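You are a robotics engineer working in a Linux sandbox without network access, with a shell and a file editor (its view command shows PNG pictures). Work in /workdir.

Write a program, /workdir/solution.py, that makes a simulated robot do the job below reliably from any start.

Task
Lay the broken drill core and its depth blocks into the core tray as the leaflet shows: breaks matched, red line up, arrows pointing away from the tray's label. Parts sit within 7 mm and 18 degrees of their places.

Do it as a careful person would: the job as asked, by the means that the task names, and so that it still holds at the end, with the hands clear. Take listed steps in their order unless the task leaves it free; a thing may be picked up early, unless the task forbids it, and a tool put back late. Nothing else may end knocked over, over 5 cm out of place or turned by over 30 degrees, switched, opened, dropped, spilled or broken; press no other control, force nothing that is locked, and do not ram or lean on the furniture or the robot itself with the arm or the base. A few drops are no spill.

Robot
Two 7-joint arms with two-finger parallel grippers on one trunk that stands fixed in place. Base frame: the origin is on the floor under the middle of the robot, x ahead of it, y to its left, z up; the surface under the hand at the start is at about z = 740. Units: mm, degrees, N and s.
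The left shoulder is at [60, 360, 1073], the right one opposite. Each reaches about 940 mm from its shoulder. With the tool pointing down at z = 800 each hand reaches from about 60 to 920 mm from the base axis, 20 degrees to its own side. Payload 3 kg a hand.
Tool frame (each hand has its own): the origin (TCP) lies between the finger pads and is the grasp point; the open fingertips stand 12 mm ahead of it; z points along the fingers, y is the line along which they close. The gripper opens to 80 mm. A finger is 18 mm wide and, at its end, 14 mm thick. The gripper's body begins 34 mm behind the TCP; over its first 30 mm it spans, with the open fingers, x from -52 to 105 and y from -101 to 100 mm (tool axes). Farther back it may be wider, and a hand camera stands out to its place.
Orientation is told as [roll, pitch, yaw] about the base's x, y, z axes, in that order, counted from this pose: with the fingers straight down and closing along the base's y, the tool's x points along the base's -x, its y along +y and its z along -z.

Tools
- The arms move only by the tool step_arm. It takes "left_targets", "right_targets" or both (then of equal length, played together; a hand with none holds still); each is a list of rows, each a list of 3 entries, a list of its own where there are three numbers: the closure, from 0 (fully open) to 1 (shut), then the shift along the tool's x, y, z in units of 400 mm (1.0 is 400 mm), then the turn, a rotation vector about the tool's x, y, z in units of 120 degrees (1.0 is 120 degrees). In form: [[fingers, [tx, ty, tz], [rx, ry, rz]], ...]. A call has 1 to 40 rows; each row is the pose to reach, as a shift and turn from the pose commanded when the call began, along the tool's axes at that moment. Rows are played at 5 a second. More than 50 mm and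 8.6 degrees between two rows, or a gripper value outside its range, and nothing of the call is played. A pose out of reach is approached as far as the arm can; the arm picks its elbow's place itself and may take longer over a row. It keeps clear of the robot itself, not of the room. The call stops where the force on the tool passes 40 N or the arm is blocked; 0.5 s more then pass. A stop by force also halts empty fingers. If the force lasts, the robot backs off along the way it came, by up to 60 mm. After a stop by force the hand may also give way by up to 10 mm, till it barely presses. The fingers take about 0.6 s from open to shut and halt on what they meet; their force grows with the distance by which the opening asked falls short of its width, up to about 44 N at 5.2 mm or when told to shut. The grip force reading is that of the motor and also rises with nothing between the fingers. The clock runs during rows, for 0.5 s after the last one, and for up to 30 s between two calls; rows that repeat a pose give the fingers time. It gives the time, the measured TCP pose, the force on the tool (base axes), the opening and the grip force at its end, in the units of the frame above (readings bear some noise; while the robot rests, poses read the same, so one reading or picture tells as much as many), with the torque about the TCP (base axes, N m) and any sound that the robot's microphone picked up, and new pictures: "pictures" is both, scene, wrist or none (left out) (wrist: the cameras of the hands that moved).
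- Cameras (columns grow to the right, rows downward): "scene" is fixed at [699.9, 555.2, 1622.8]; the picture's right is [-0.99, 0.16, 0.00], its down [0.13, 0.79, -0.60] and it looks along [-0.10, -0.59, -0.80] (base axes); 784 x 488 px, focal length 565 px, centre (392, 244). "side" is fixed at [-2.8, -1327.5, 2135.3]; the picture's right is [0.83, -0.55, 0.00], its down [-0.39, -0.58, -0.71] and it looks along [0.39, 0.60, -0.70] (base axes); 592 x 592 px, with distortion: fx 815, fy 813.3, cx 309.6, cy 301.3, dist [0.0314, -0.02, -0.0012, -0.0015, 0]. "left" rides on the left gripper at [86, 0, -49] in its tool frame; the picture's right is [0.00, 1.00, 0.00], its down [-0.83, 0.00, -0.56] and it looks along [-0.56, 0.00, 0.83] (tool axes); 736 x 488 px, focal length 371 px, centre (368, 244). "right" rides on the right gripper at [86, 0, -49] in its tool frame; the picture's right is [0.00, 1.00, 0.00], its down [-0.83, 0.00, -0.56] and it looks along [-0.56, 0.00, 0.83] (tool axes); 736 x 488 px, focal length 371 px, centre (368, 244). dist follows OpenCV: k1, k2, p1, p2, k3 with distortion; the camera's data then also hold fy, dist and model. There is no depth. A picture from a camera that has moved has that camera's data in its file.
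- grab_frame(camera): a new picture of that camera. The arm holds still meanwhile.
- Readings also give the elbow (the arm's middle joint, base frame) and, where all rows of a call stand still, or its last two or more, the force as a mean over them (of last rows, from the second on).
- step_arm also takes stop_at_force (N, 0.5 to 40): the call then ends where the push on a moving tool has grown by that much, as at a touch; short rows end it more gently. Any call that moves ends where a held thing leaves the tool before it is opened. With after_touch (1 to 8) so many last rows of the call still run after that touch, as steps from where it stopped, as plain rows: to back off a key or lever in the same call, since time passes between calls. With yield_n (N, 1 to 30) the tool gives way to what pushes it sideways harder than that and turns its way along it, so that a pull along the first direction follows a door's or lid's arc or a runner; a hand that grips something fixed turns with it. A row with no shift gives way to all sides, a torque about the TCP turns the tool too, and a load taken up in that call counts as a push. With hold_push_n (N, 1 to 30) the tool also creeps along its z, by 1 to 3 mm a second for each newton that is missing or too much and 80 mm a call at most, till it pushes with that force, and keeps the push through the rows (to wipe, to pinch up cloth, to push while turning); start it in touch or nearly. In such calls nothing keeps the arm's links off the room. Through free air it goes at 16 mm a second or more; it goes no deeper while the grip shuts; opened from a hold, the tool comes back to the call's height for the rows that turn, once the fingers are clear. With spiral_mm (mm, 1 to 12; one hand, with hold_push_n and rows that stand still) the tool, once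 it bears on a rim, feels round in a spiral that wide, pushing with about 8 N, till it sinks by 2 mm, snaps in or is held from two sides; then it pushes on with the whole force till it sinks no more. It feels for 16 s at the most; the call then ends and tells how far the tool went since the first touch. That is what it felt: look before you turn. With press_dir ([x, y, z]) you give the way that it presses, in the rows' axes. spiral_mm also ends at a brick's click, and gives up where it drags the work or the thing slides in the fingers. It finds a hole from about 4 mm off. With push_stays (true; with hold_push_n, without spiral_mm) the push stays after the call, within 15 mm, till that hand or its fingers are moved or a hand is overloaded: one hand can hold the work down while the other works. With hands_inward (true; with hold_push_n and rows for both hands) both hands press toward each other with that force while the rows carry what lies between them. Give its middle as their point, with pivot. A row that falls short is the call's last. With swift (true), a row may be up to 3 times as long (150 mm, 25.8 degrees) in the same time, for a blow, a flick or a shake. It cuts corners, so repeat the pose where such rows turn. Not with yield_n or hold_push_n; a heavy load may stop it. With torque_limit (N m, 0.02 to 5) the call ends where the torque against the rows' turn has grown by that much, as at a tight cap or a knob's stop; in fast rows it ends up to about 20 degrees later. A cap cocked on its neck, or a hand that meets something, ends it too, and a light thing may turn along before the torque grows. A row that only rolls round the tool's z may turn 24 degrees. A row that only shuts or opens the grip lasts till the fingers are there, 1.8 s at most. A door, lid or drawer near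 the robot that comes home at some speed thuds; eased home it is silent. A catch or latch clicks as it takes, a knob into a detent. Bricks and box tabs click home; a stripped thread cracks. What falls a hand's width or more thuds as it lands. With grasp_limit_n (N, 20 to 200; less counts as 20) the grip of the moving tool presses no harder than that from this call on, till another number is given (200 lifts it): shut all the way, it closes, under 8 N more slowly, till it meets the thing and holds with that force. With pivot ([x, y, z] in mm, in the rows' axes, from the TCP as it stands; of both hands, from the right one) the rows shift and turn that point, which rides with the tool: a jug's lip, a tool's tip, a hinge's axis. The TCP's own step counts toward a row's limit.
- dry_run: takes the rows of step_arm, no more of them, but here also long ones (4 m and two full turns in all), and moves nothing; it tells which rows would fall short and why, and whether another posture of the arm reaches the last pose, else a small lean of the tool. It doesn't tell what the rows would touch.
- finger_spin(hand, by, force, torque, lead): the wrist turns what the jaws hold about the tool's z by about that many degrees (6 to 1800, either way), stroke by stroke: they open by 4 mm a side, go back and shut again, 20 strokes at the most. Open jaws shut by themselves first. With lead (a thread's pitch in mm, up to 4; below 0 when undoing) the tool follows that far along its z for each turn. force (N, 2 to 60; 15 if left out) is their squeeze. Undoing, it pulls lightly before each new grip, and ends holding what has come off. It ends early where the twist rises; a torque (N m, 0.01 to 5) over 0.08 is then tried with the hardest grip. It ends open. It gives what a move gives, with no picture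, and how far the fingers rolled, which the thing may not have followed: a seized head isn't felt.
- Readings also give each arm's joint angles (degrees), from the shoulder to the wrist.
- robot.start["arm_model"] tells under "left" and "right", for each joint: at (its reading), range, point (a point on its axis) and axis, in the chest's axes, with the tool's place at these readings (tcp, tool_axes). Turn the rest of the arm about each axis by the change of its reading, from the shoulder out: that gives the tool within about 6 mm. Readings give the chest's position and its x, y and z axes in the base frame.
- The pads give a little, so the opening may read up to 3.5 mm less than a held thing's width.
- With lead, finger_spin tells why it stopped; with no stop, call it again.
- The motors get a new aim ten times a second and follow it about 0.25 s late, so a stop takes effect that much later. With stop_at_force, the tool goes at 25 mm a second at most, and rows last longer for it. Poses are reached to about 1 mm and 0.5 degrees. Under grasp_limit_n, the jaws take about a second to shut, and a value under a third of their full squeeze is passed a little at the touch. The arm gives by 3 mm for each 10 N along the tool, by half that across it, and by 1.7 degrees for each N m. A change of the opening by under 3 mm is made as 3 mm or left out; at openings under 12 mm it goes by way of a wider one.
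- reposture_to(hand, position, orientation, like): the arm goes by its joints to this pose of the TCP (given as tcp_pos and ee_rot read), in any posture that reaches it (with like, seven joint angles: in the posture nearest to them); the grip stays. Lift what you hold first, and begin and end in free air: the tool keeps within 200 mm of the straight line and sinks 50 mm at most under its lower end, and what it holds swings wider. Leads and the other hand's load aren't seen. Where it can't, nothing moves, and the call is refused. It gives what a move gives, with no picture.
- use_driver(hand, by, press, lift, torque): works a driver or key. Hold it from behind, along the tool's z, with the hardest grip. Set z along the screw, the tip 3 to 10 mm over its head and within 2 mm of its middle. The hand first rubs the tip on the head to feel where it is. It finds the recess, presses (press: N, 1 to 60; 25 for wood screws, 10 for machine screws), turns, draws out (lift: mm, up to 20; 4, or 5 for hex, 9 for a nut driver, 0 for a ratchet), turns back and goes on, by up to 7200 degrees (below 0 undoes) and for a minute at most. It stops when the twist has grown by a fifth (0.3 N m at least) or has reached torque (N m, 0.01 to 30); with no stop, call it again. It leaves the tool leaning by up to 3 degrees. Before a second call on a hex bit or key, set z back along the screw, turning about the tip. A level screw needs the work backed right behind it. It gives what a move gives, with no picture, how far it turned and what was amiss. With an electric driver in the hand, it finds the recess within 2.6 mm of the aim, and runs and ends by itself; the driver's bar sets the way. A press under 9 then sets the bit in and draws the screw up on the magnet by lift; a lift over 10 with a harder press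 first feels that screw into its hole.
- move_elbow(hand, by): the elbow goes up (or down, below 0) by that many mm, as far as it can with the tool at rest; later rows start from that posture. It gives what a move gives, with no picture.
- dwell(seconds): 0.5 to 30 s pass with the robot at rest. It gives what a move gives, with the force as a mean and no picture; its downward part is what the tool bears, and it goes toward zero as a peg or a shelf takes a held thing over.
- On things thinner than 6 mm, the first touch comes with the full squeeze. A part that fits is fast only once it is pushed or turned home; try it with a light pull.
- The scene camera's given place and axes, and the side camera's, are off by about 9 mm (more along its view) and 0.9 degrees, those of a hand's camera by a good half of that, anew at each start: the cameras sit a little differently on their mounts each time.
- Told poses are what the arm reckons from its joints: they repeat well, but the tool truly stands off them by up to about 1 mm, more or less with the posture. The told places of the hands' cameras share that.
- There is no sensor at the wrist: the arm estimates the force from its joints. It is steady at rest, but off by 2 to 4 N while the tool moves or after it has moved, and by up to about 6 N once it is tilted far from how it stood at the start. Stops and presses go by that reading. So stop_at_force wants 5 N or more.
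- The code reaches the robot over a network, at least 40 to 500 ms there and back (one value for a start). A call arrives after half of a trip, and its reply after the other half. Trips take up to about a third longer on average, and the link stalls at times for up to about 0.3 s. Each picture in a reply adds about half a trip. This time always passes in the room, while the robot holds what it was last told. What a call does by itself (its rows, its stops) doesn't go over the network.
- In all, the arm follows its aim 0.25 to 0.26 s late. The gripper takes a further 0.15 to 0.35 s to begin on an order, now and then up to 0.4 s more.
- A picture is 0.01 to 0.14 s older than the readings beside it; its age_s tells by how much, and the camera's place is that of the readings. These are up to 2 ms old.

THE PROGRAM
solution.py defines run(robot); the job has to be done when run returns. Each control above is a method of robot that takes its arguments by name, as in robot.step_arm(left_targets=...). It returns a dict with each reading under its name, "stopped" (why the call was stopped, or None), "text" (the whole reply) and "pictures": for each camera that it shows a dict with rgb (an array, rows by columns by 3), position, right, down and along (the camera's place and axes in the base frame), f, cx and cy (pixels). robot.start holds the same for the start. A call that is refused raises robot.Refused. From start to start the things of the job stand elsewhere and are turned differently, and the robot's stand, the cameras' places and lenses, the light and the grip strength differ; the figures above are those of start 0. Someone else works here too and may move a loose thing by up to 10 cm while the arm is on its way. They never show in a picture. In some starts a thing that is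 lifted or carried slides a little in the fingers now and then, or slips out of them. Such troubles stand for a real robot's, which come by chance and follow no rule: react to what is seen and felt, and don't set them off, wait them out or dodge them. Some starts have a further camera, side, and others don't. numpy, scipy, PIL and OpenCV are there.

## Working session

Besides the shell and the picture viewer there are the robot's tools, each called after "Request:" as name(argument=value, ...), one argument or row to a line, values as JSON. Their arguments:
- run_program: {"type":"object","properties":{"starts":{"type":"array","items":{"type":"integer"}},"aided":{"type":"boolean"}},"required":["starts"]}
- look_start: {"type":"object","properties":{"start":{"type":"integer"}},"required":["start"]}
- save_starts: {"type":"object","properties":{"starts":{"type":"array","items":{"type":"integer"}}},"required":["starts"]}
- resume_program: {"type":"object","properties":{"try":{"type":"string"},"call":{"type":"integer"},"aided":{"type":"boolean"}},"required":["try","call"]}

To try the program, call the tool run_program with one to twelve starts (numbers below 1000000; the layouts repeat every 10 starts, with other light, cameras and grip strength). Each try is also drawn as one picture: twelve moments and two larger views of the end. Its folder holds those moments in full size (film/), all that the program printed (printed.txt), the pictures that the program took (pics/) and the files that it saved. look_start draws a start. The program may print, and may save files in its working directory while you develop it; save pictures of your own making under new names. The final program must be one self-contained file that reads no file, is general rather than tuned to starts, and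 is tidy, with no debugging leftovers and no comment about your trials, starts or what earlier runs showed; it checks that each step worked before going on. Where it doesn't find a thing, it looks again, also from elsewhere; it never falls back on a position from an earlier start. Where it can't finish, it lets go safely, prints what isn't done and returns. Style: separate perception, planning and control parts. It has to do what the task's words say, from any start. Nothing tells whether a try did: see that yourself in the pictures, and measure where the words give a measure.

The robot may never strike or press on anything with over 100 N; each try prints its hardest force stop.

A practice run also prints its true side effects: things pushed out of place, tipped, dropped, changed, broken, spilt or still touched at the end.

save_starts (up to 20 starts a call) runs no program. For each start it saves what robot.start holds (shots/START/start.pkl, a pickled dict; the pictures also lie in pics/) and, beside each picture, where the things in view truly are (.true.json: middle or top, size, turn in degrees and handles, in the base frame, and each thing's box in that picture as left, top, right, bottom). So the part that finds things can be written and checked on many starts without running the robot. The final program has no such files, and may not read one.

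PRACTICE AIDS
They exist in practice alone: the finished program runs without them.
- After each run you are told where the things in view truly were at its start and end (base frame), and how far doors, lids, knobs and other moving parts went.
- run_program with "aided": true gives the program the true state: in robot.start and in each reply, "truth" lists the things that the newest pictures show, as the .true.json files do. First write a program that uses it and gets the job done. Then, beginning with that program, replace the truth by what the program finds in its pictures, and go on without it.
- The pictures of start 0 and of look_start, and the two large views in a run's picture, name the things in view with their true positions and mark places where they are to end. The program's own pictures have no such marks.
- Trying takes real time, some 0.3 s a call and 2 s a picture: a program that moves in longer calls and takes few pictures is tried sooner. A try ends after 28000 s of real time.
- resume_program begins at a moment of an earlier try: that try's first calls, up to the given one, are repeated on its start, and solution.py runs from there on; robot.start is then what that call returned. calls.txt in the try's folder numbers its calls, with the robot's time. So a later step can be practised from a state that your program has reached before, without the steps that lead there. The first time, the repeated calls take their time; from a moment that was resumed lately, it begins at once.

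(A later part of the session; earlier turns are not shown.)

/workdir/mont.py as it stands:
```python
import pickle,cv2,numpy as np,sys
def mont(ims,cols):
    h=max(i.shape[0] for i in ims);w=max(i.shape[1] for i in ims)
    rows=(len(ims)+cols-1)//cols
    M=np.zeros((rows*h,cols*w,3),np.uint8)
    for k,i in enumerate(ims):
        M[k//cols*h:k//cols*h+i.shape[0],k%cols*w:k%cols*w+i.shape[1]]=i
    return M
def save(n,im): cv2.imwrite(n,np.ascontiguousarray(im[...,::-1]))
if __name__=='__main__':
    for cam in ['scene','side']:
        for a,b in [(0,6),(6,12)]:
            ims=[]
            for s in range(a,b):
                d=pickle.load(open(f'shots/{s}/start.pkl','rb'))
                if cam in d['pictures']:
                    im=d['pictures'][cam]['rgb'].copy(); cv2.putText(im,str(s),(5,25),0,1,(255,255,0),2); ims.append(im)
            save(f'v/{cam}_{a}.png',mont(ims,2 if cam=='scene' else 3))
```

View /workdir/v/scene_0.png

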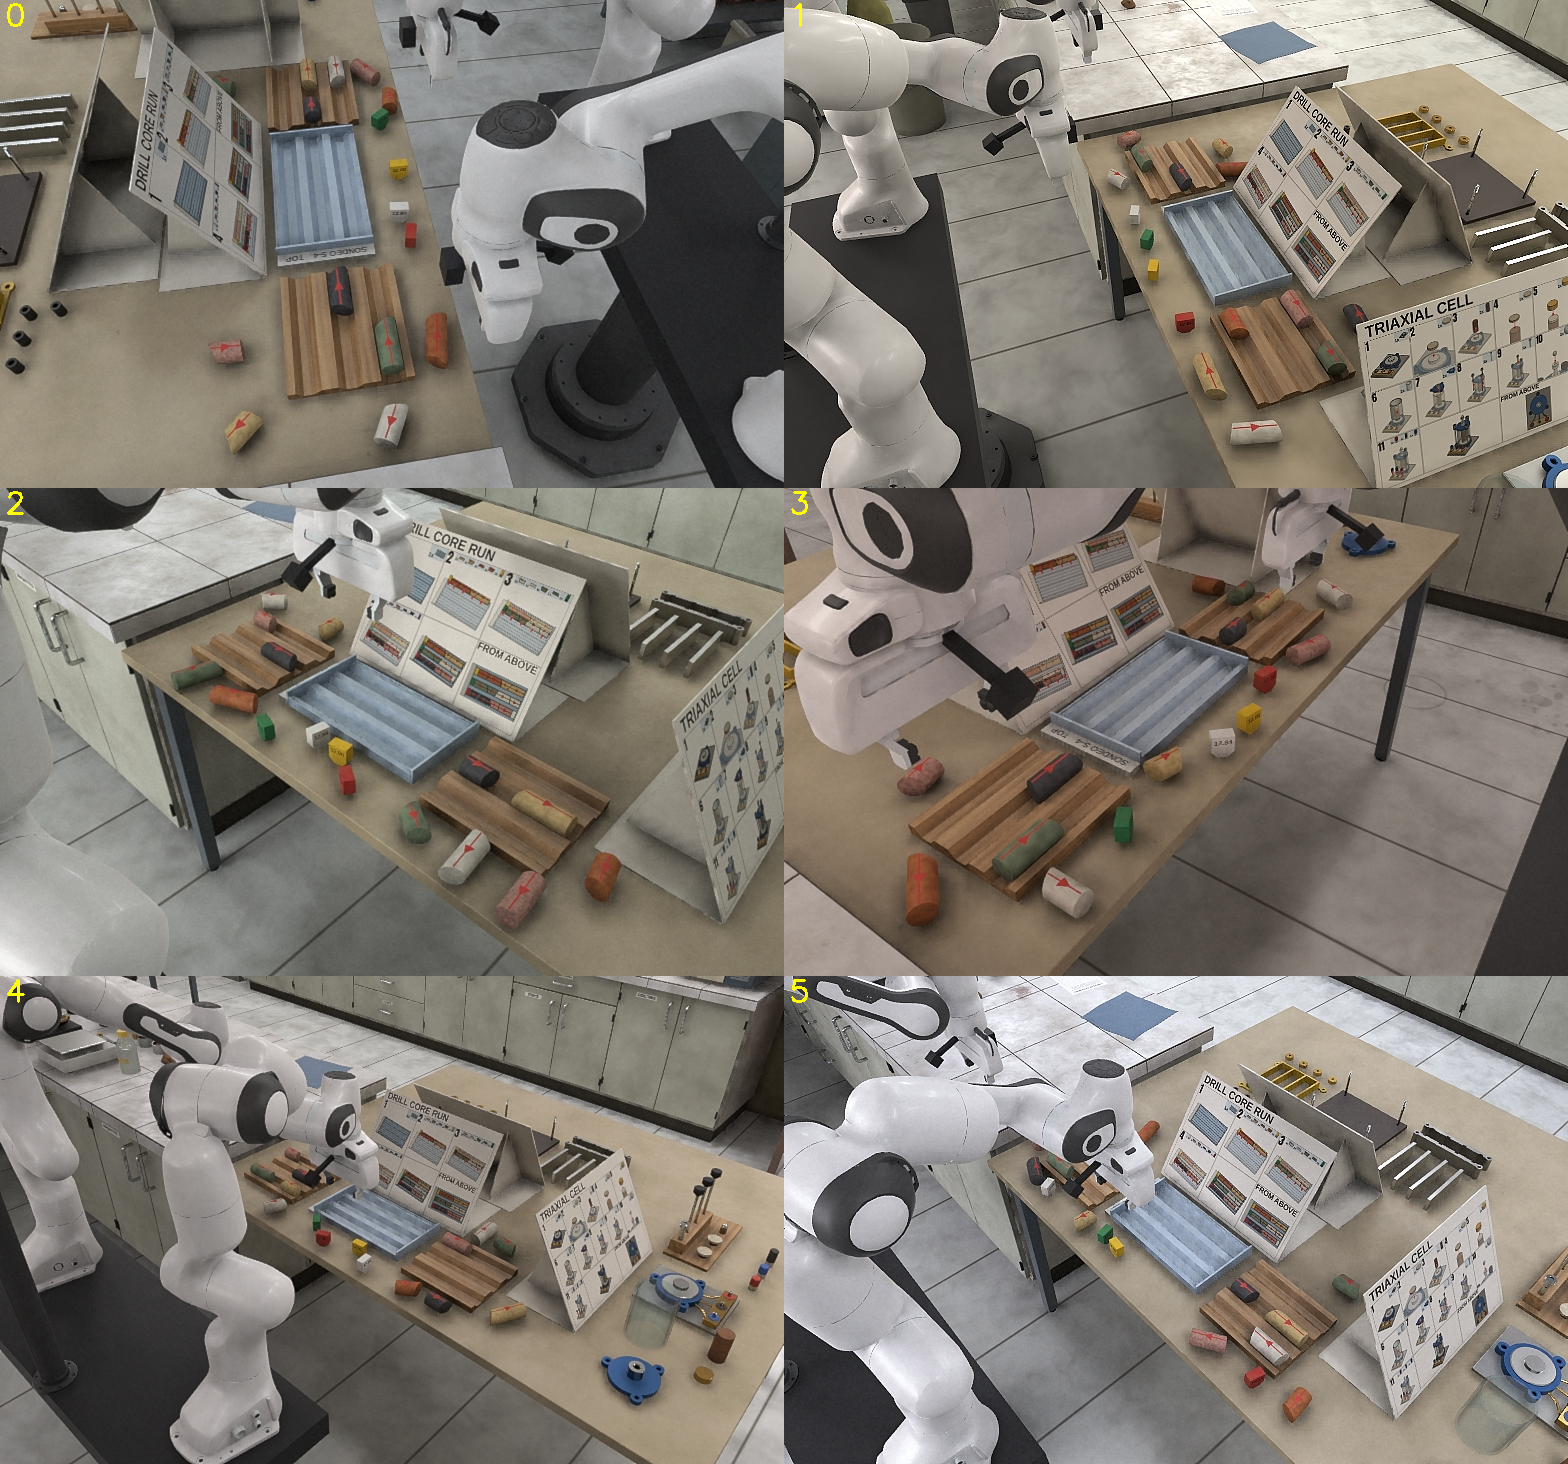

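View /workdir/v/scene_6.png

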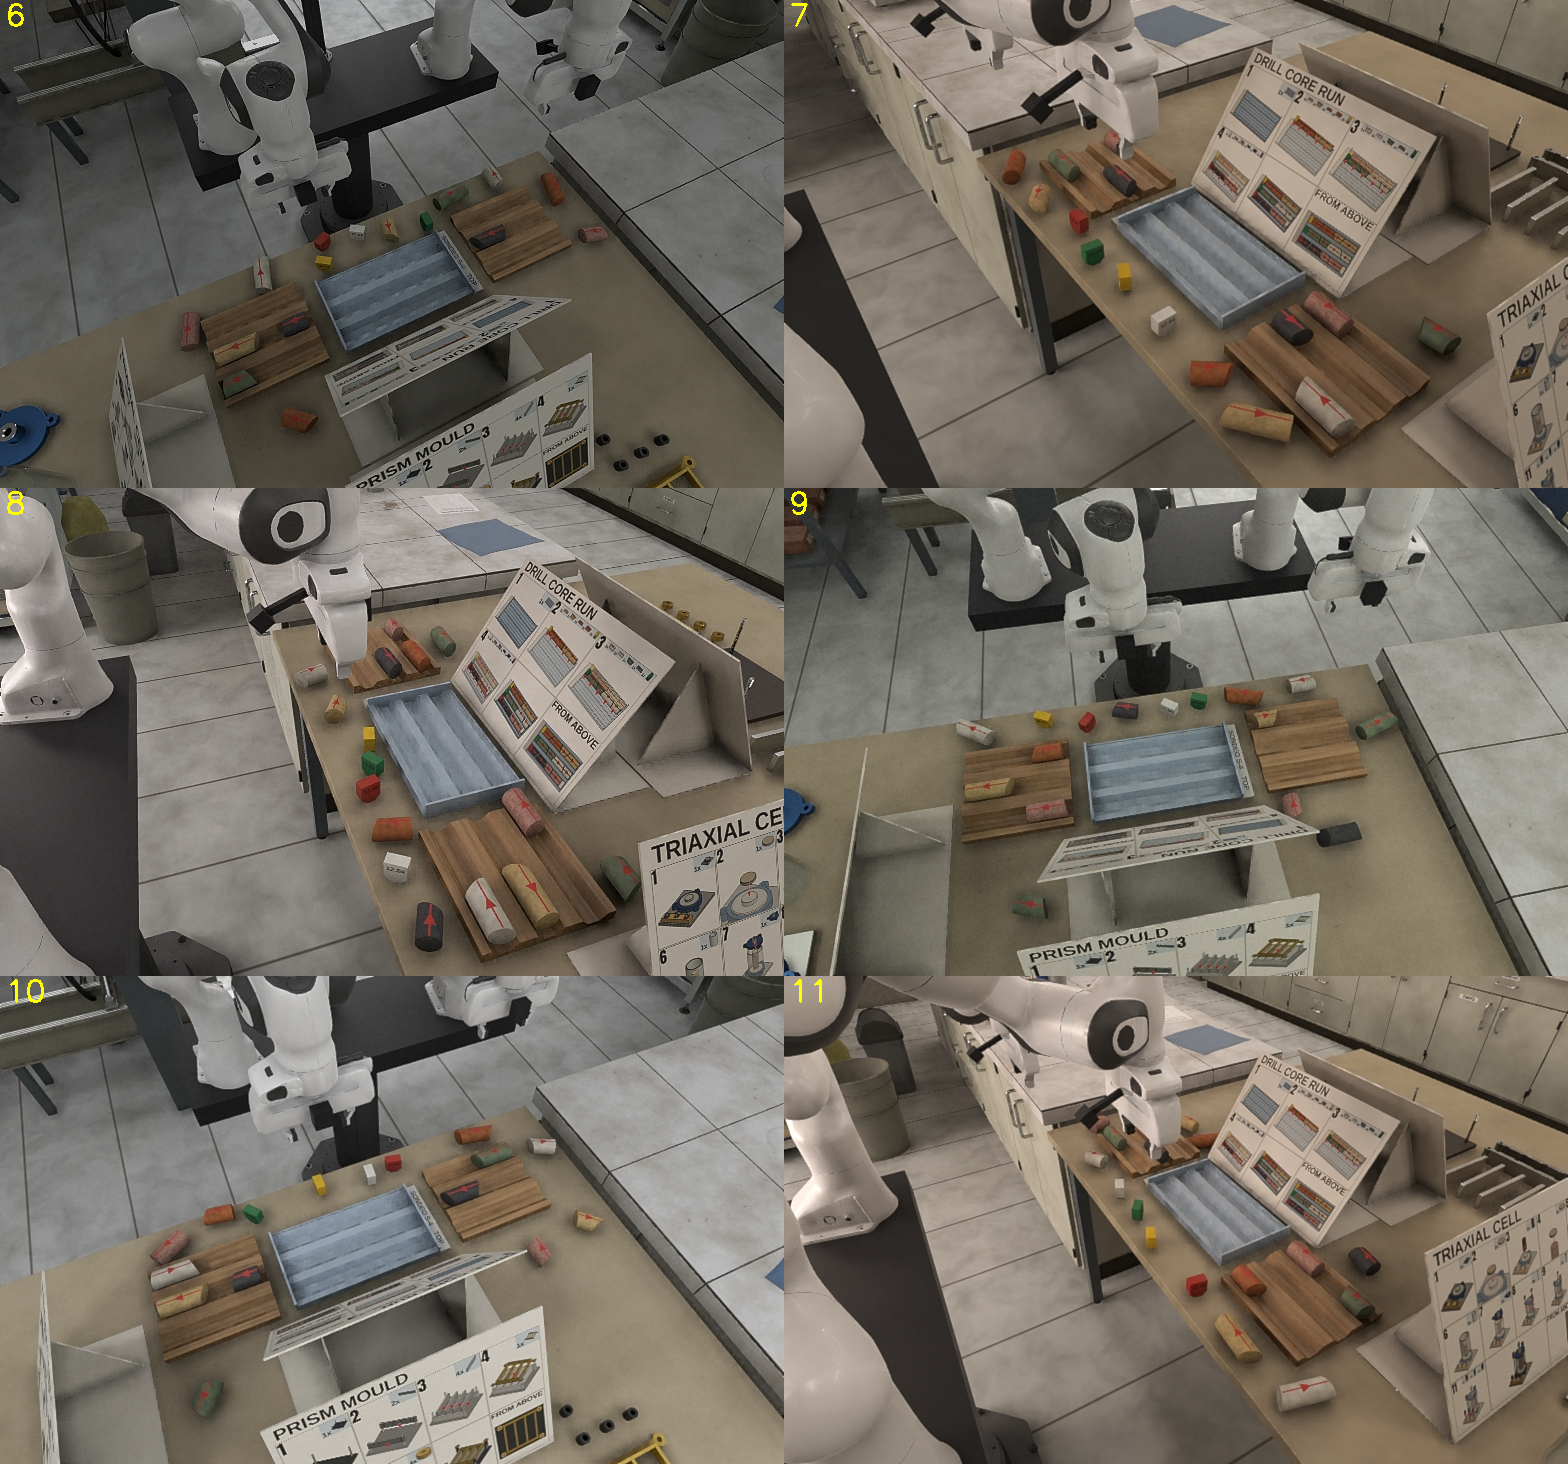

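```bash
cd /workdir && cat > solution.py <<'E'
import numpy as np, pickle
from scipy.spatial.transform import Rotation as Rot, Slerp
R0=np.diag([-1.,1,-1])
def Rof(rpy): return Rot.from_euler('xyz',rpy,degrees=True).as_matrix()@R0
class Arm:
    def __init__(s,robot,side):
        s.r=robot;s.side=side;st=robot.start
        s.p=np.array(st[side+'_tcp_pos']);s.R=Rof(st[side+'_ee_rot']);s.g=0
    def go(s,p,R,pics='wrist',**k):
        p=np.array(p,float)
        dr=Rot.from_matrix(s.R.T@R).as_rotvec(degrees=True)
        d=s.R.T@(p-s.p)
        n=int(max(np.linalg.norm(d)/40,np.linalg.norm(dr)/8))+1
        rows=[[s.g,list(d*i/n/400),list(dr*i/n/120)] for i in range(1,n+1)]
        rows+= [rows[-1]]
        o=s.r.step_arm(**{s.side+'_targets':rows},pictures=pics,**k)
        s.p=p;s.R=R
        print(s.side,p,o[s.side+'_tcp_pos'],o[s.side+'_ee_rot'],o[s.side+'_joint angles'],o['stopped'],o['clock'])
        return o
def run(robot):
    print([a for a in dir(robot) if not a.startswith('_')])
    print(robot.start.get('truth'))
    A=Arm(robot,'right');L=Arm(robot,'left')
    out=[]
    for p,rpy in [([600,-250,1000],[0,0,0]),([700,-250,1000],[0,-15,0]),([760,-250,950],[0,-20,0]),([790,-330,900],[0,-20,0]),([800,-350,850],[0,-20,0]),([800,-250,850],[0,-20,0]),([800,-150,850],[0,-20,0]),([830,-150,960],[0,-20,0]),([830,-250,960],[0,-20,0]),([830,-350,960],[0,-20,0]),
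       ([700,-250,1000],[0,20,0]),([700,-250,900],[0,20,0]),([700,-250,850],[0,0,0]),([700,-150,850],[0,0,0]),([700,-350,850],[0,0,0]),([680,-250,880],[0,0,60]),([680,-250,880],[0,0,-90]),([600,-250,1000],[0,0,0])]:
        o=A.go(p,Rof(rpy)); out.append(o)
    print(o['text'])
    pickle.dump(out,open('out.pkl','wb'))
E
```

```text
(no output)
```

Request:
run_program(
  starts=[0],
  aided=true,
)

```text
start 0: the program ran to its end; ended at 33 s after 18 calls; force stops 0; side effects: none; picture: runs/002_start0/film.png
truly, at the start (base frame, mm): yellow depth block middle [546.0, -277.0, 760.0], turned -91.0 degrees; short laterite piece middle [527.0, -506.0, 758.0], turned -99.0 degrees; long laterite piece middle [551.0, 123.0, 758.0], turned -102.0 degrees; short sandstone piece middle [874.0, 223.0, 758.0], turned 43.0 degrees; long sandstone piece middle [707.0, -614.0, 766.0], turned -91.0 degrees; green depth block middle [561.0, -435.0, 760.0], turned -51.0 degrees; long marl piece middle [632.0, 121.0, 766.0], turned -90.0 degrees; short marl piece middle [906.0, -617.0, 758.0], turned -39.0 degrees; long limestone piece middle [639.0, -619.0, 766.0], turned 89.0 degrees; short limestone piece middle [648.0, 250.0, 758.0], turned 63.0 degrees; red depth block middle [553.0, -97.0, 760.0], turned 167.0 degrees; short basalt piece middle [708.0, -491.0, 766.0], turned -91.0 degrees; long basalt piece middle [700.0, 6.0, 766.0], turned -90.0 degrees; short granite piece middle [897.0, 88.0, 758.0], turned 178.0 degrees; long granite piece middle [567.0, -618.0, 758.0], turned -57.0 degrees; white depth block middle [564.0, -161.0, 760.0], turned 83.0 degrees
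truly, at the end (base frame, mm): yellow depth block middle [546.0, -277.0, 760.0], turned -91.0 degrees; short laterite piece middle [527.0, -506.0, 758.0], turned -99.0 degrees; long laterite piece middle [551.0, 123.0, 758.0], turned -102.0 degrees; short sandstone piece middle [874.0, 223.0, 758.0], turned 43.0 degrees; long sandstone piece middle [707.0, -614.0, 766.0], turned -91.0 degrees; green depth block middle [561.0, -435.0, 760.0], turned -51.0 degrees; long marl piece middle [632.0, 121.0, 766.0], turned -90.0 degrees; short marl piece middle [906.0, -617.0, 758.0], turned -39.0 degrees; long limestone piece middle [639.0, -619.0, 766.0], turned 89.0 degrees; short limestone piece middle [648.0, 250.0, 758.0], turned 63.0 degrees; red depth block middle [553.0, -97.0, 760.0], turned 167.0 degrees; short basalt piece middle [708.0, -491.0, 766.0], turned -91.0 degrees; long basalt piece middle [700.0, 6.0, 766.0], turned -90.0 degrees; short granite piece middle [897.0, 88.0, 758.0], turned 178.0 degrees; long granite piece middle [567.0, -618.0, 758.0], turned -57.0 degrees; white depth block middle [564.0, -161.0, 760.0], turned 83.0 degrees
, -330.3, 900.0] [0.0, -19.7, -0.1] [-1.4, 35.5, 4.0, 100.2, -6.8, 24.7, 7.1] None 5.5
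right [ 800. -350.  850.] [799.9, -350.8, 849.9] [0.0, -19.8, 0.0] [-3.0, 42.3, 3.8, 96.9, -6.7, 21.2, 5.3] None 6.7
right [ 800. -250.  850.] [800.0, -250.3, 849.5] [0.0, -19.7, 0.0] [7.9, 43.6, 0.6, 94.3, -8.4, 22.8, 15.4] None 8.3
right [ 800. -150.  850.] [799.3, -150.1, 849.8] [0.0, -19.8, 0.0] [17.6, 47.0, -1.7, 87.6, -9.6, 26.8, 24.5] None 9.8
right [ 830. -150.  960.] [830.2, -150.5, 960.2] [0.0, -19.7, 0.0] [16.2, 42.6, -0.3, 77.7, -7.8, 40.9, 21.1] None 11.2
right [ 830. -250.  960.] [830.1, -250.1, 960.2] [0.0, -19.8, 0.0] [8.0, 38.3, 0.6, 85.4, -5.3, 36.9, 12.1] None 12.8
right [ 830. -350.  960.] [830.1, -350.0, 959.6] [0.0, -19.8, -0.1] [-0.7, 36.8, 1.8, 88.1, -2.2, 35.4, 2.2] None 14.3
right [ 700. -250. 1000.] [699.5, -249.9, 1000.8] [-0.1, 19.9, -0.1] [5.4, 34.7, 4.7, 76.4, 0.6, 88.6, 9.7] None 16.1
right [ 700. -250.  900.] [699.6, -250.1, 899.7] [-0.1, 20.0, -0.1] [5.6, 40.4, 4.4, 82.1, 0.3, 77.3, 9.4] None 17.5
right [ 700. -250.  850.] [699.9, -249.7, 850.5] [0.0, 0.0, -0.1] [7.0, 33.9, 3.0, 104.5, -2.5, 41.7, 11.5] None 18.9
right [ 700. -150.  850.] [699.4, -150.0, 850.1] [0.0, 0.0, -0.1] [14.6, 37.5, 4.0, 98.2, -3.5, 44.5, 20.4] None 20.4
right [ 700. -350.  850.] [699.7, -350.2, 849.8] [0.0, 0.0, -0.1] [-0.6, 32.5, 1.6, 106.9, -1.4, 40.6, 1.8] None 22.6
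right [ 680. -250.  880.] [679.9, -249.9, 879.7] [-0.1, 0.0, 59.9] [-3.5, 28.7, 14.4, 109.4, -10.1, 43.0, -43.3] None 25.0
right [ 680. -250.  880.] [679.7, -250.4, 879.6] [-0.1, 0.1, -90.0] [21.3, 28.5, -12.0, 109.4, 8.4, 43.0, 94.5] None 29.6
right [ 600. -250. 1000.] [599.6, -250.0, 999.7] [0.0, -0.1, 0.0] [13.2, 5.1, -1.7, 123.3, 0.2, 51.5, 11.4] None 32.8
clock: 32.8
left_tcp_pos: [520.9, 171.6, 982.8]
left_ee_rot: [0.0, 0.0, 0.1]
left_wrist_force: [-0.3, 0.0, -0.2]
left_ft_torque: [-0.17, -0.23, 0.01]
left_finger_gap: 79.9
left_grasp_force: 0.1
left_joint angles: [17.4, -1.8, 4.8, 134.8, 0.2, 47.0, 22.1]
left_elbow: [127.0, 332.1, 1390.7]
right_tcp_pos: [599.6, -250.0, 999.7]
right_ee_rot: [0.0, -0.1, 0.0]
right_wrist_force: [-1.3, 1.2, -2.2]
right_ft_torque: [-0.16, -0.14, 0.06]
right_finger_gap: 79.9
right_grasp_force: 0.1
right_joint angles: [13.2, 5.1, -1.7, 123.3, 0.2, 51.5, 11.4]
right_elbow: [168.0, -337.3, 1380.4]
right joints allow a turn about the tool's z of: [100.0, -220.0]
chest position: [0.1, -0.1, 1072.9]
chest axes: [[1.0, 0.0, 0.0001], [0.0, 1.0, 0.0], [-0.0001, 0.0, 1.0]]
```

Request:
look_start(
  start=9,
)

```text
clock: 0.0
left_tcp_pos: [556.4, 347.7, 1028.8]
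left_ee_rot: [0.0, 0.0, 0.1]
left_wrist_force: [0.0, 0.0, 0.0]
left_ft_torque: [0.0, 0.0, 0.0]
left_finger_gap: 80.0
left_grasp_force: 0.1
left_joint angles: [1.2, -5.8, 0.2, 131.9, 0.0, 53.9, 1.5]
left_elbow: [109.9, 359.0, 1395.8]
right_tcp_pos: [587.1, -103.1, 1007.1]
right_ee_rot: [0.0, 0.0, 0.0]
right_wrist_force: [0.0, 0.0, 0.0]
right_ft_torque: [0.0, 0.0, 0.0]
right_finger_gap: 80.0
right_grasp_force: 0.1
right_joint angles: [23.1, 10.3, 3.0, 115.1, -0.7, 54.6, 26.5]
right_elbow: [185.1, -301.9, 1369.2]
chest position: [0.2, 0.1, 1073.0]
chest axes: [[1.0, 0.0004, 0.0], [-0.0004, 1.0, 0.0], [0.0, 0.0, 1.0]]
pictures: runs/003_start9/pics/000_scene.png, runs/003_start9/pics/000_right.png, runs/003_start9/pics/000_left.png, runs/003_start9/pics/000_side.png
```

```bash
cd /workdir && ls -R runs | head -80; head -c 1500 runs/002_start0/printed.txt; cat runs/002_start0/calls.txt | head
```

```text
runs:
002_start0
003_start9

runs/002_start0:
calls.txt
film
film.png
out.pkl
pics
printed.txt
solution.py

runs/002_start0/film:
00_0s.png
01_6s.png
02_6s.png
03_11s.png
04_11s.png
05_18s.png
06_18s.png
07_23s.png
08_23s.png
09_30s.png
10_30s.png
11_33s.png

runs/002_start0/pics:
000_left.json
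000_left.png
000_right.json
000_right.png
000_scene.json
000_scene.png
000_side.json
000_side.png
001_right.json
001_right.png
002_right.json
002_right.png
003_right.json
003_right.png
004_right.json
004_right.png
006_right.json
006_right.png
007_right.json
007_right.png
008_right.json
008_right.png
009_right.json
009_right.png
011_right.json
011_right.png
012_right.json
012_right.png
013_right.json
013_right.png
014_right.json
014_right.png
016_right.json
016_right.png
017_right.json
017_right.png
018_right.json
018_right.png
020_right.json
020_right.png
021_right.json
021_right.png
023_right.json
023_right.png

runs/003_start9:
pics

runs/003_start9/pics:
000_left.json
000_left.png
000_right.json
['Refused', 'start']
[{'name': 'yellow depth block', 'centre': [546.0, -277.0, 760.0], 'size': [20.0, 37.0, 40.0], 'yaw': -91.0, 'tilt': 0, 'foot_top_z': [740.0, 780.0]}, {'name': 'short laterite piece', 'centre': [527.0, -506.0, 758.0], 'size': [65.0, 36.0, 36.0], 'yaw': -99.0, 'tilt': 0, 'foot_top_z': [740.0, 776.0]}, {'name': 'long laterite piece', 'centre': [551.0, 123.0, 758.0], 'size': [96.0, 36.0, 36.0], 'yaw': -102.0, 'tilt': 0, 'foot_top_z': [740.0, 776.0]}, {'name': 'short sandstone piece', 'centre': [874.0, 223.0, 758.0], 'size': [64.0, 36.0, 36.0], 'yaw': 43.0, 'tilt': 0, 'foot_top_z': [740.0, 776.0]}, {'name': 'long sandstone piece', 'centre': [707.0, -614.0, 766.0], 'size': [96.0, 36.0, 36.0], 'yaw': -91.0, 'tilt': 0, 'foot_top_z': [748.0, 784.0]}, {'name': 'green depth block', 'centre': [561.0, -435.0, 760.0], 'size': [20.0, 37.0, 40.0], 'yaw': -51.0, 'tilt': 0, 'foot_top_z': [740.0, 780.0]}, {'name': 'long marl piece', 'centre': [632.0, 121.0, 766.0], 'size': [94.0, 36.0, 36.0], 'yaw': -90.0, 'tilt': 0, 'foot_top_z': [748.0, 784.0]}, {'name': 'short marl piece',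 'centre': [906.0, -617.0, 758.0], 'size': [66.0, 36.0, 36.0], 'yaw': -39.0, 'tilt': 0, 'foot_top_z': [740.0, 776.0]}, {'name': 'long limestone piece', 'centre': [639.0, -619.0, 766.0], 'size': [93.0, 36.0, 36.0], 'yaw': 89.0, 'tilt': 0, 'foot_top_z': [748.0, 784.0]}, {'name': 'short limestone piece', 'centre': [648.0, 250.0, 758.0], 'size': [64.0, 36.0, 36.0], 'yaw': 63.0, 'tilt': 0, 'foot_top_z': [7401 1.4 s step_arm
2 2.8 s step_arm
3 4.0 s step_arm
4 5.5 s step_arm
5 6.7 s step_arm
6 8.3 s step_arm
7 9.8 s step_arm
8 11.2 s step_arm
9 12.8 s step_arm
10 14.3 s step_arm
```

View /workdir/runs/002_start0/film.png

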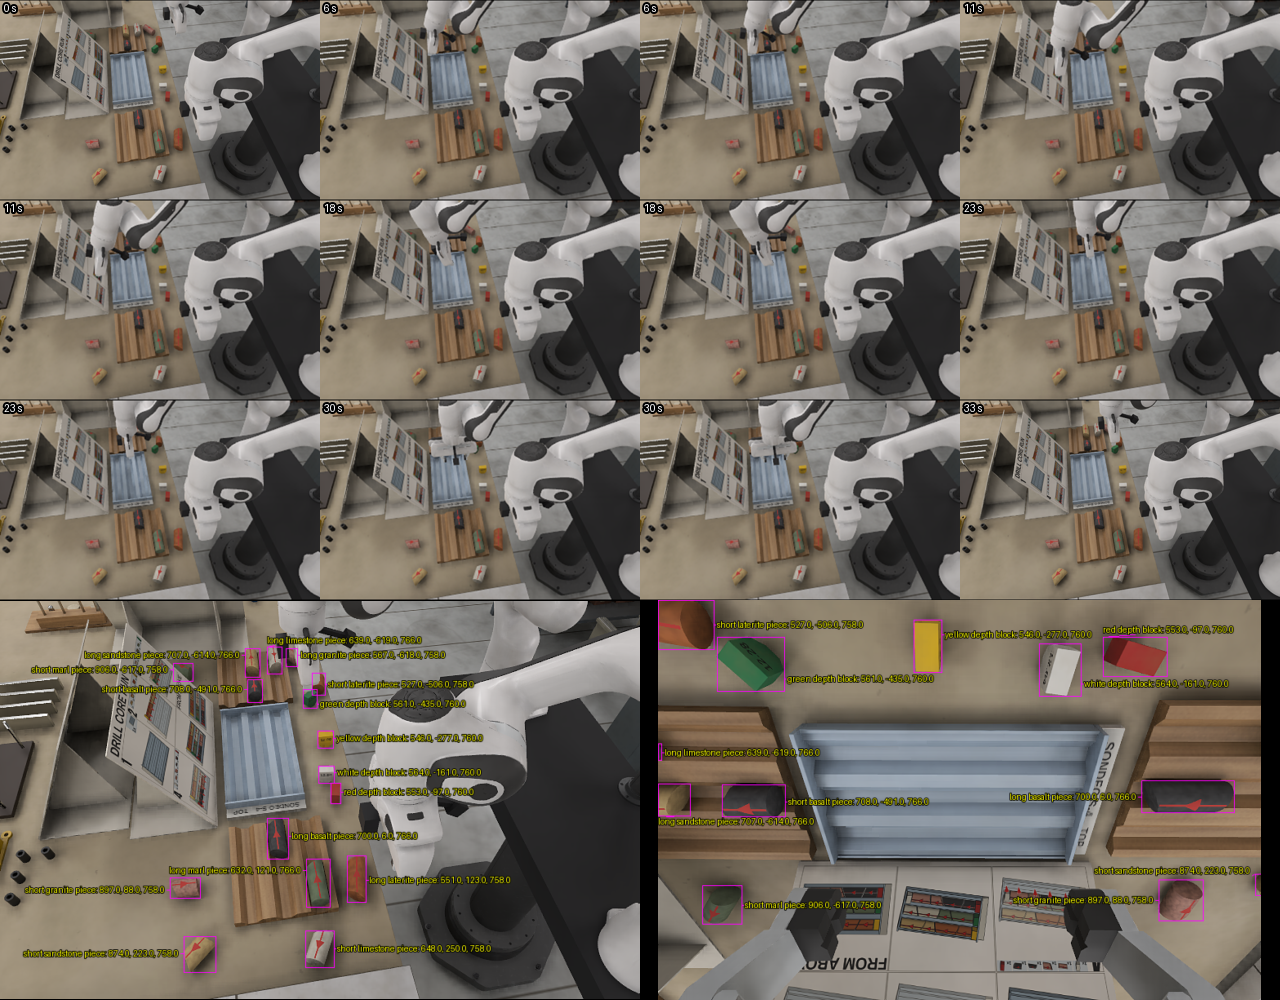

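```bash
cd /workdir && python3 - <<'E'
import pickle,cv2,numpy as np
from mont import *
o=pickle.load(open('runs/002_start0/out.pkl','rb'))
ims=[x['pictures']['right']['rgb'][::-1,::-1] for x in o]
save('v/a.png',mont(ims[4:10],2))
save('v/b.png',mont(ims[11:17],2))
E
```

```text
(no output)
```

View /workdir/v/a.png

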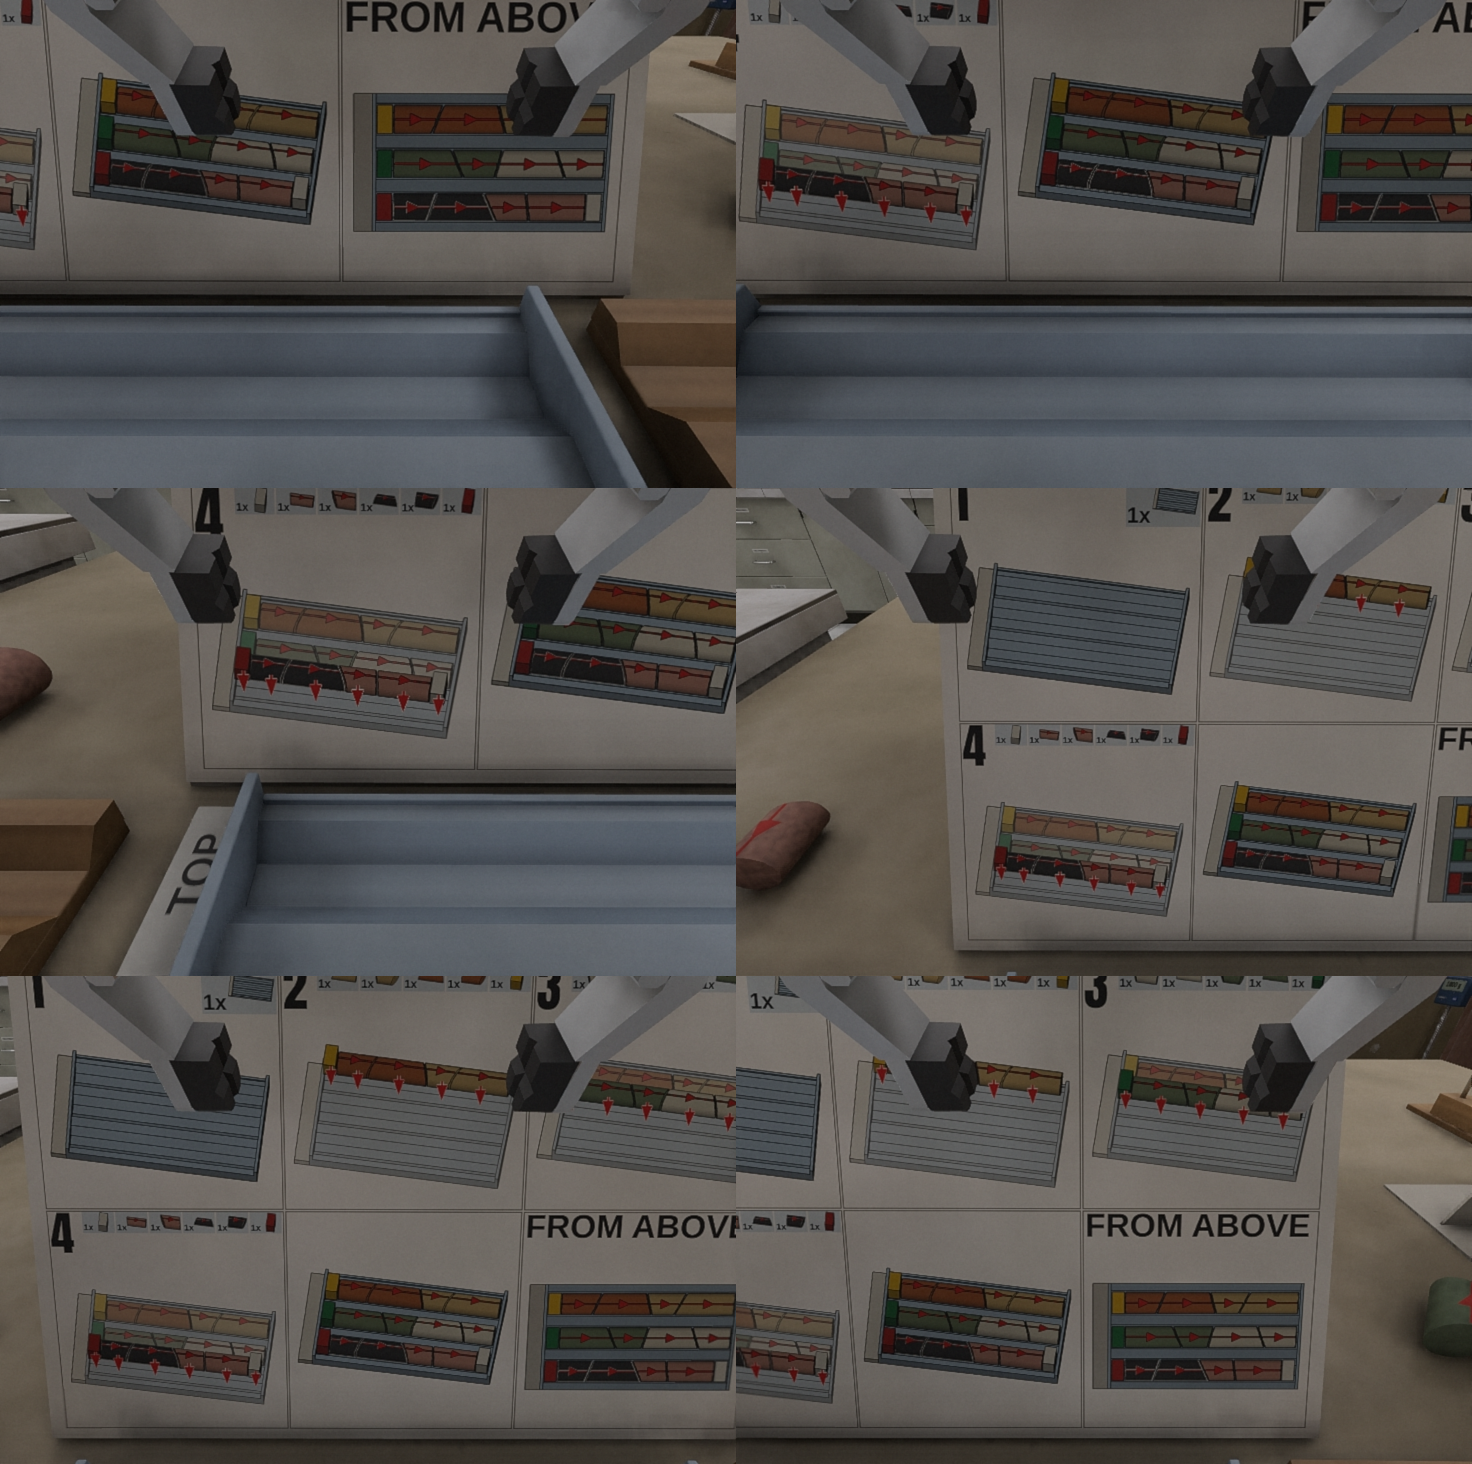

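View /workdir/v/b.png

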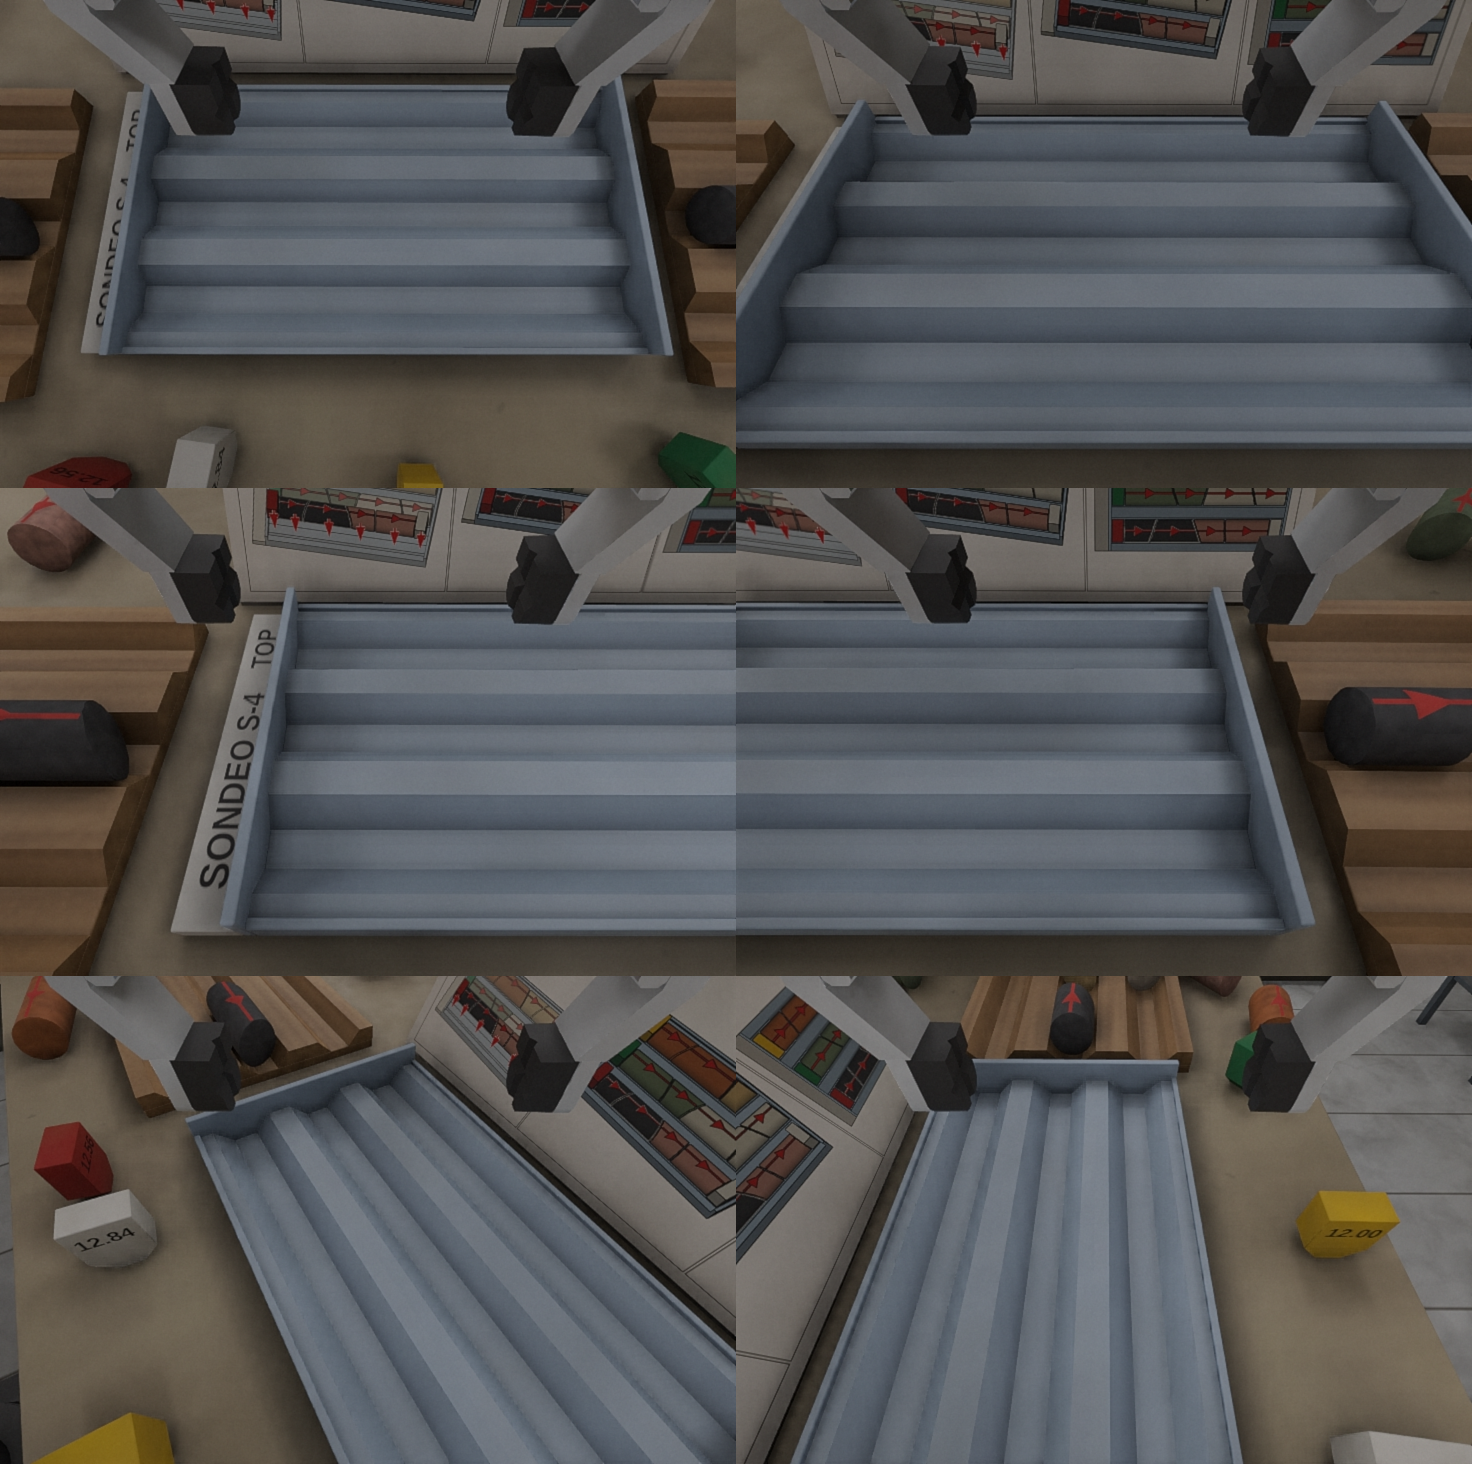

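```bash
cd /workdir && cat > lib0.py <<'E'
import pickle,cv2,numpy as np
from scipy.spatial.transform import Rotation as Rot
from scipy.optimize import least_squares
from mont import *
np.set_printoptions(precision=2,suppress=True,linewidth=160)
R0=np.diag([-1.,1,-1])
def Rof(rpy): return Rot.from_euler('xyz',rpy,degrees=True).as_matrix()@R0
def camRt(pic,c=np.zeros(6)):
    R=np.array([pic['right'],pic['down'],pic['along']]).T
    U,_,V=np.linalg.svd(R);R=U@V
    return R@Rot.from_rotvec(c[3:6],degrees=True).as_matrix(), np.array(pic['position'])+R@c[:3]
def feats(rgb):
    g=cv2.cvtColor(rgb,cv2.COLOR_RGB2GRAY)
    g=np.clip(g*(220/np.percentile(g,99)),0,255).astype(np.uint8)
    m=np.full(g.shape,255,np.uint8);m[335:,:260]=0;m[335:,476:]=0
    k,d=cv2.SIFT_create(1500,contrastThreshold=0.02,enable_precise_upscale=True).detectAndCompute(g,m)
    return np.array([p.pt for p in k]),d
def rays(pic,uv,c,off=0.5):
    R,t=camRt(pic,c)
    f=pic['f']*(1+(c[6] if len(c)>6 else 0))
    d=np.c_[(uv[:,0]+off-pic['cx'])/f,(uv[:,1]+off-pic['cy'])/f,np.ones(len(uv))]@R.T
    return t,d/np.linalg.norm(d,axis=1,keepdims=True)
def proj(pic,P,c,off=0.5):
    R,t=camRt(pic,c);q=(np.asarray(P,float)-t)@R
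    return np.stack([q[...,0]/q[...,2]*pic['f']+pic['cx']-off,q[...,1]/q[...,2]*pic['f']+pic['cy']-off],-1)
def epi(pa,pb,ua,ub,c):
    ta,da=rays(pa,ua,c);tb,db=rays(pb,ub,c);b=tb-ta;b/=np.linalg.norm(b)
    na=np.cross(b,da);nb=np.cross(b,db)
    return (na*db).sum(1)/np.sqrt((na**2).sum(1)+(nb**2).sum(1))*pa['f']
def calib(pics,nf=6,verbose=True):
    F=[feats(p['rgb']) for p in pics];M=[]
    bf=cv2.BFMatcher()
    for i in range(len(pics)):
        for j in range(i):
            if np.linalg.norm(pics[i]['position']-pics[j]['position'])<20 or len(F[i][0])<5 or len(F[j][0])<5: continue
            m=[a for a,b in bf.knnMatch(F[i][1],F[j][1],2) if a.distance<0.7*b.distance]
            if len(m)<5: continue
            ua=F[i][0][[a.queryIdx for a in m]];ub=F[j][0][[a.trainIdx for a in m]]
            ok=abs(epi(pics[i],pics[j],ua,ub,np.zeros(6)))<15
            if ok.sum()>4:M.append((i,j,ua[ok],ub[ok]))
    fun=lambda c:np.concatenate([epi(pics[i],pics[j],a,b,c) for i,j,a,b in M])
    c=np.zeros(nf)
    for s in (3,1,.4): r=least_squares(fun,c,loss='cauchy',f_scale=s);c=r.x
    if verbose: print('n',len(r.fun),'med',np.median(abs(r.fun)),'c',np.round(c,4).tolist(),'sd',np.sqrt(np.diag(np.linalg.inv(r.jac.T@r.jac)))*.4)
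    return c,M
def tri(obs,c):
    A=np.zeros((3,3));b=np.zeros(3)
    for p,uv in obs:
        t,d=rays(p,np.array([uv],float),c);d=d[0];Q=np.eye(3)-np.outer(d,d);A+=Q;b+=Q@t
    return np.linalg.solve(A,b)
E
python3 - <<'E'
from lib0 import *
o=pickle.load(open('runs/002_start0/out.pkl','rb'))
pics=[x['pictures']['right'] for x in o]
for x in o:
    R=Rof(x['right_ee_rot']);Rc,t=camRt(x['pictures']['right'])
    print(R.T@(t-x['right_tcp_pos']),Rot.from_matrix(R.T@Rc).as_euler('xyz',degrees=True),x['pictures']['right']['age_s'],x['right_wrist_force'])
print(o[0].keys())
c,M=calib(pics);calib(pics,7)
P=np.array([tri([(pics[i],a),(pics[j],b)],c) for i,j,A,B in M if 3<i<10 and 3<j<10 for a,b in zip(A,B)])
P=P[(P[:,0]>780)&(P[:,0]<1100)&(abs(P[:,1]+250)<200)&(P[:,2]>750)]
r=least_squares(lambda k:P[:,0]-k[0]-k[1]*(P[:,2]-740)-k[2]*(P[:,1]+250),[800,.6,0],loss='cauchy');print(r.x.tolist(),np.median(abs(r.fun)),len(P))
E
```

```text
[ 84.6   0.7 -48.2] [-34.16   0.03  89.91] 0.014 [-1.2, -0.7, -0.3]
[ 84.75   0.82 -47.77] [-34.21   0.04  89.96] 0.043 [-0.9, 0.4, 0.1]
[ 84.85   0.7  -48.12] [-34.16   0.05  89.98] 0.02 [-1.2, 0.5, -1.4]
[ 84.79   0.63 -47.99] [-34.24   0.09  89.9 ] 0.018 [-2.3, -0.2, -1.1]
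[ 85.12   0.9  -47.86] [-34.14   0.07  89.99] 0.038 [0.7, 0.5, 0.1]
[ 84.88   0.6  -48.02] [-34.23   0.05  89.97] 0.017 [-0.1, 1.7, -0.3]
[ 84.89   1.1  -48.21] [-34.14   0.05  89.97] 0.029 [-1.5, -1.3, -1.4]
[ 85.17   0.8  -47.81] [-34.23   0.07  89.98] 0.015 [-0.8, 0.6, -2.7]
[ 84.74   0.9  -47.73] [-34.17   0.07  89.97] 0.017 [-2.4, -0.6, 0.3]
[ 84.55   0.53 -47.98] [-34.13   0.11  89.91] 0.029 [-1.1, 0.3, -0.8]
[ 84.71   0.81 -48.04] [-34.19   0.04  89.91] 0.034 [-0.5, 0.1, 0.1]
[ 84.96   0.51 -48.04] [-34.23   0.03  89.92] 0.043 [-1.5, -2.0, -1.0]
[ 84.6    0.35 -47.9 ] [-34.19   0.06  89.9 ] 0.039 [-0.9, -1.6, 0.6]
[ 84.8    0.65 -48.1 ] [-34.15   0.02  89.9 ] 0.018 [-1.9, -0.7, 0.4]
[ 84.9    0.85 -48.1 ] [-34.15   0.07  89.92] 0.028 [-0.4, -1.0, -1.0]
[ 84.84   0.9  -47.9 ] [-34.29   0.06  89.9 ] 0.045 [-1.3, -1.3, -0.5]
[ 84.88   0.52 -47.95] [-34.2   0.   89.9] 0.031 [-1.6, -0.1, -1.1]
[ 84.82   0.8  -47.95] [-34.2    0.08  89.89] 0.022 [-1.3, 1.2, -2.2]
dict_keys(['stopped', 'text', 'clock', 'left_tcp_pos', 'left_ee_rot', 'left_wrist_force', 'left_ft_torque', 'left_finger_gap', 'left_grasp_force', 'left_joint angles', 'left_elbow', 'right_tcp_pos', 'right_ee_rot', 'right_wrist_force', 'right_ft_torque', 'right_finger_gap', 'right_grasp_force', 'right_joint angles', 'right_elbow', "right joints allow a turn about the tool's z of", 'chest position', 'chest axes', 'truth', 'pictures'])
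n 9662 med 0.2064594158021739 c [0.8724, 1.8045, -11.8871, 0.3385, -0.0679, -0.2235] sd [0.07 0.1  0.06 0.01 0.01 0.  ]
n 9662 med 0.20332684971066023 c [0.8584, 1.8486, -11.6237, 0.3493, -0.0651, -0.2237, -0.0011] sd [0.07 0.1  0.09 0.01 0.01 0.   0.  ]
[824.1726714081976, 0.5793841760712394, -0.0036113458439257797] 0.37323419163609706 2058
```

```bash
cd /workdir && python3 - <<'E'
from lib0 import *
o=pickle.load(open('runs/002_start0/out.pkl','rb'))
pics=[x['pictures']['right'] for x in o]
c=np.array([0.8724, 1.8045, -11.8871, 0.3385, -0.0679, -0.2235])
s=3
yy,ss=np.meshgrid(np.arange(-30,-470,-1/s),np.arange(330,-10,-1/s))
z=740+ss*np.cos(np.radians(30));P=np.stack([824.17+.5794*(z-740)-.0036*(yy+250),yy,z],-1)
uv=proj(pics[2],P,c).astype(np.float32)
im=cv2.remap(pics[2]['rgb'],uv[...,0],uv[...,1],cv2.INTER_CUBIC)
save('v/a.png',np.clip(im*1.8,0,255).astype(np.uint8))
save('v/b.png',np.clip(mont([cv2.resize(pics[i]['rgb'],None,fx=2,fy=2,interpolation=cv2.INTER_CUBIC) for i in (13,14)],1)*1.7,0,255).astype(np.uint8))
E
```

```text
(no output)
```

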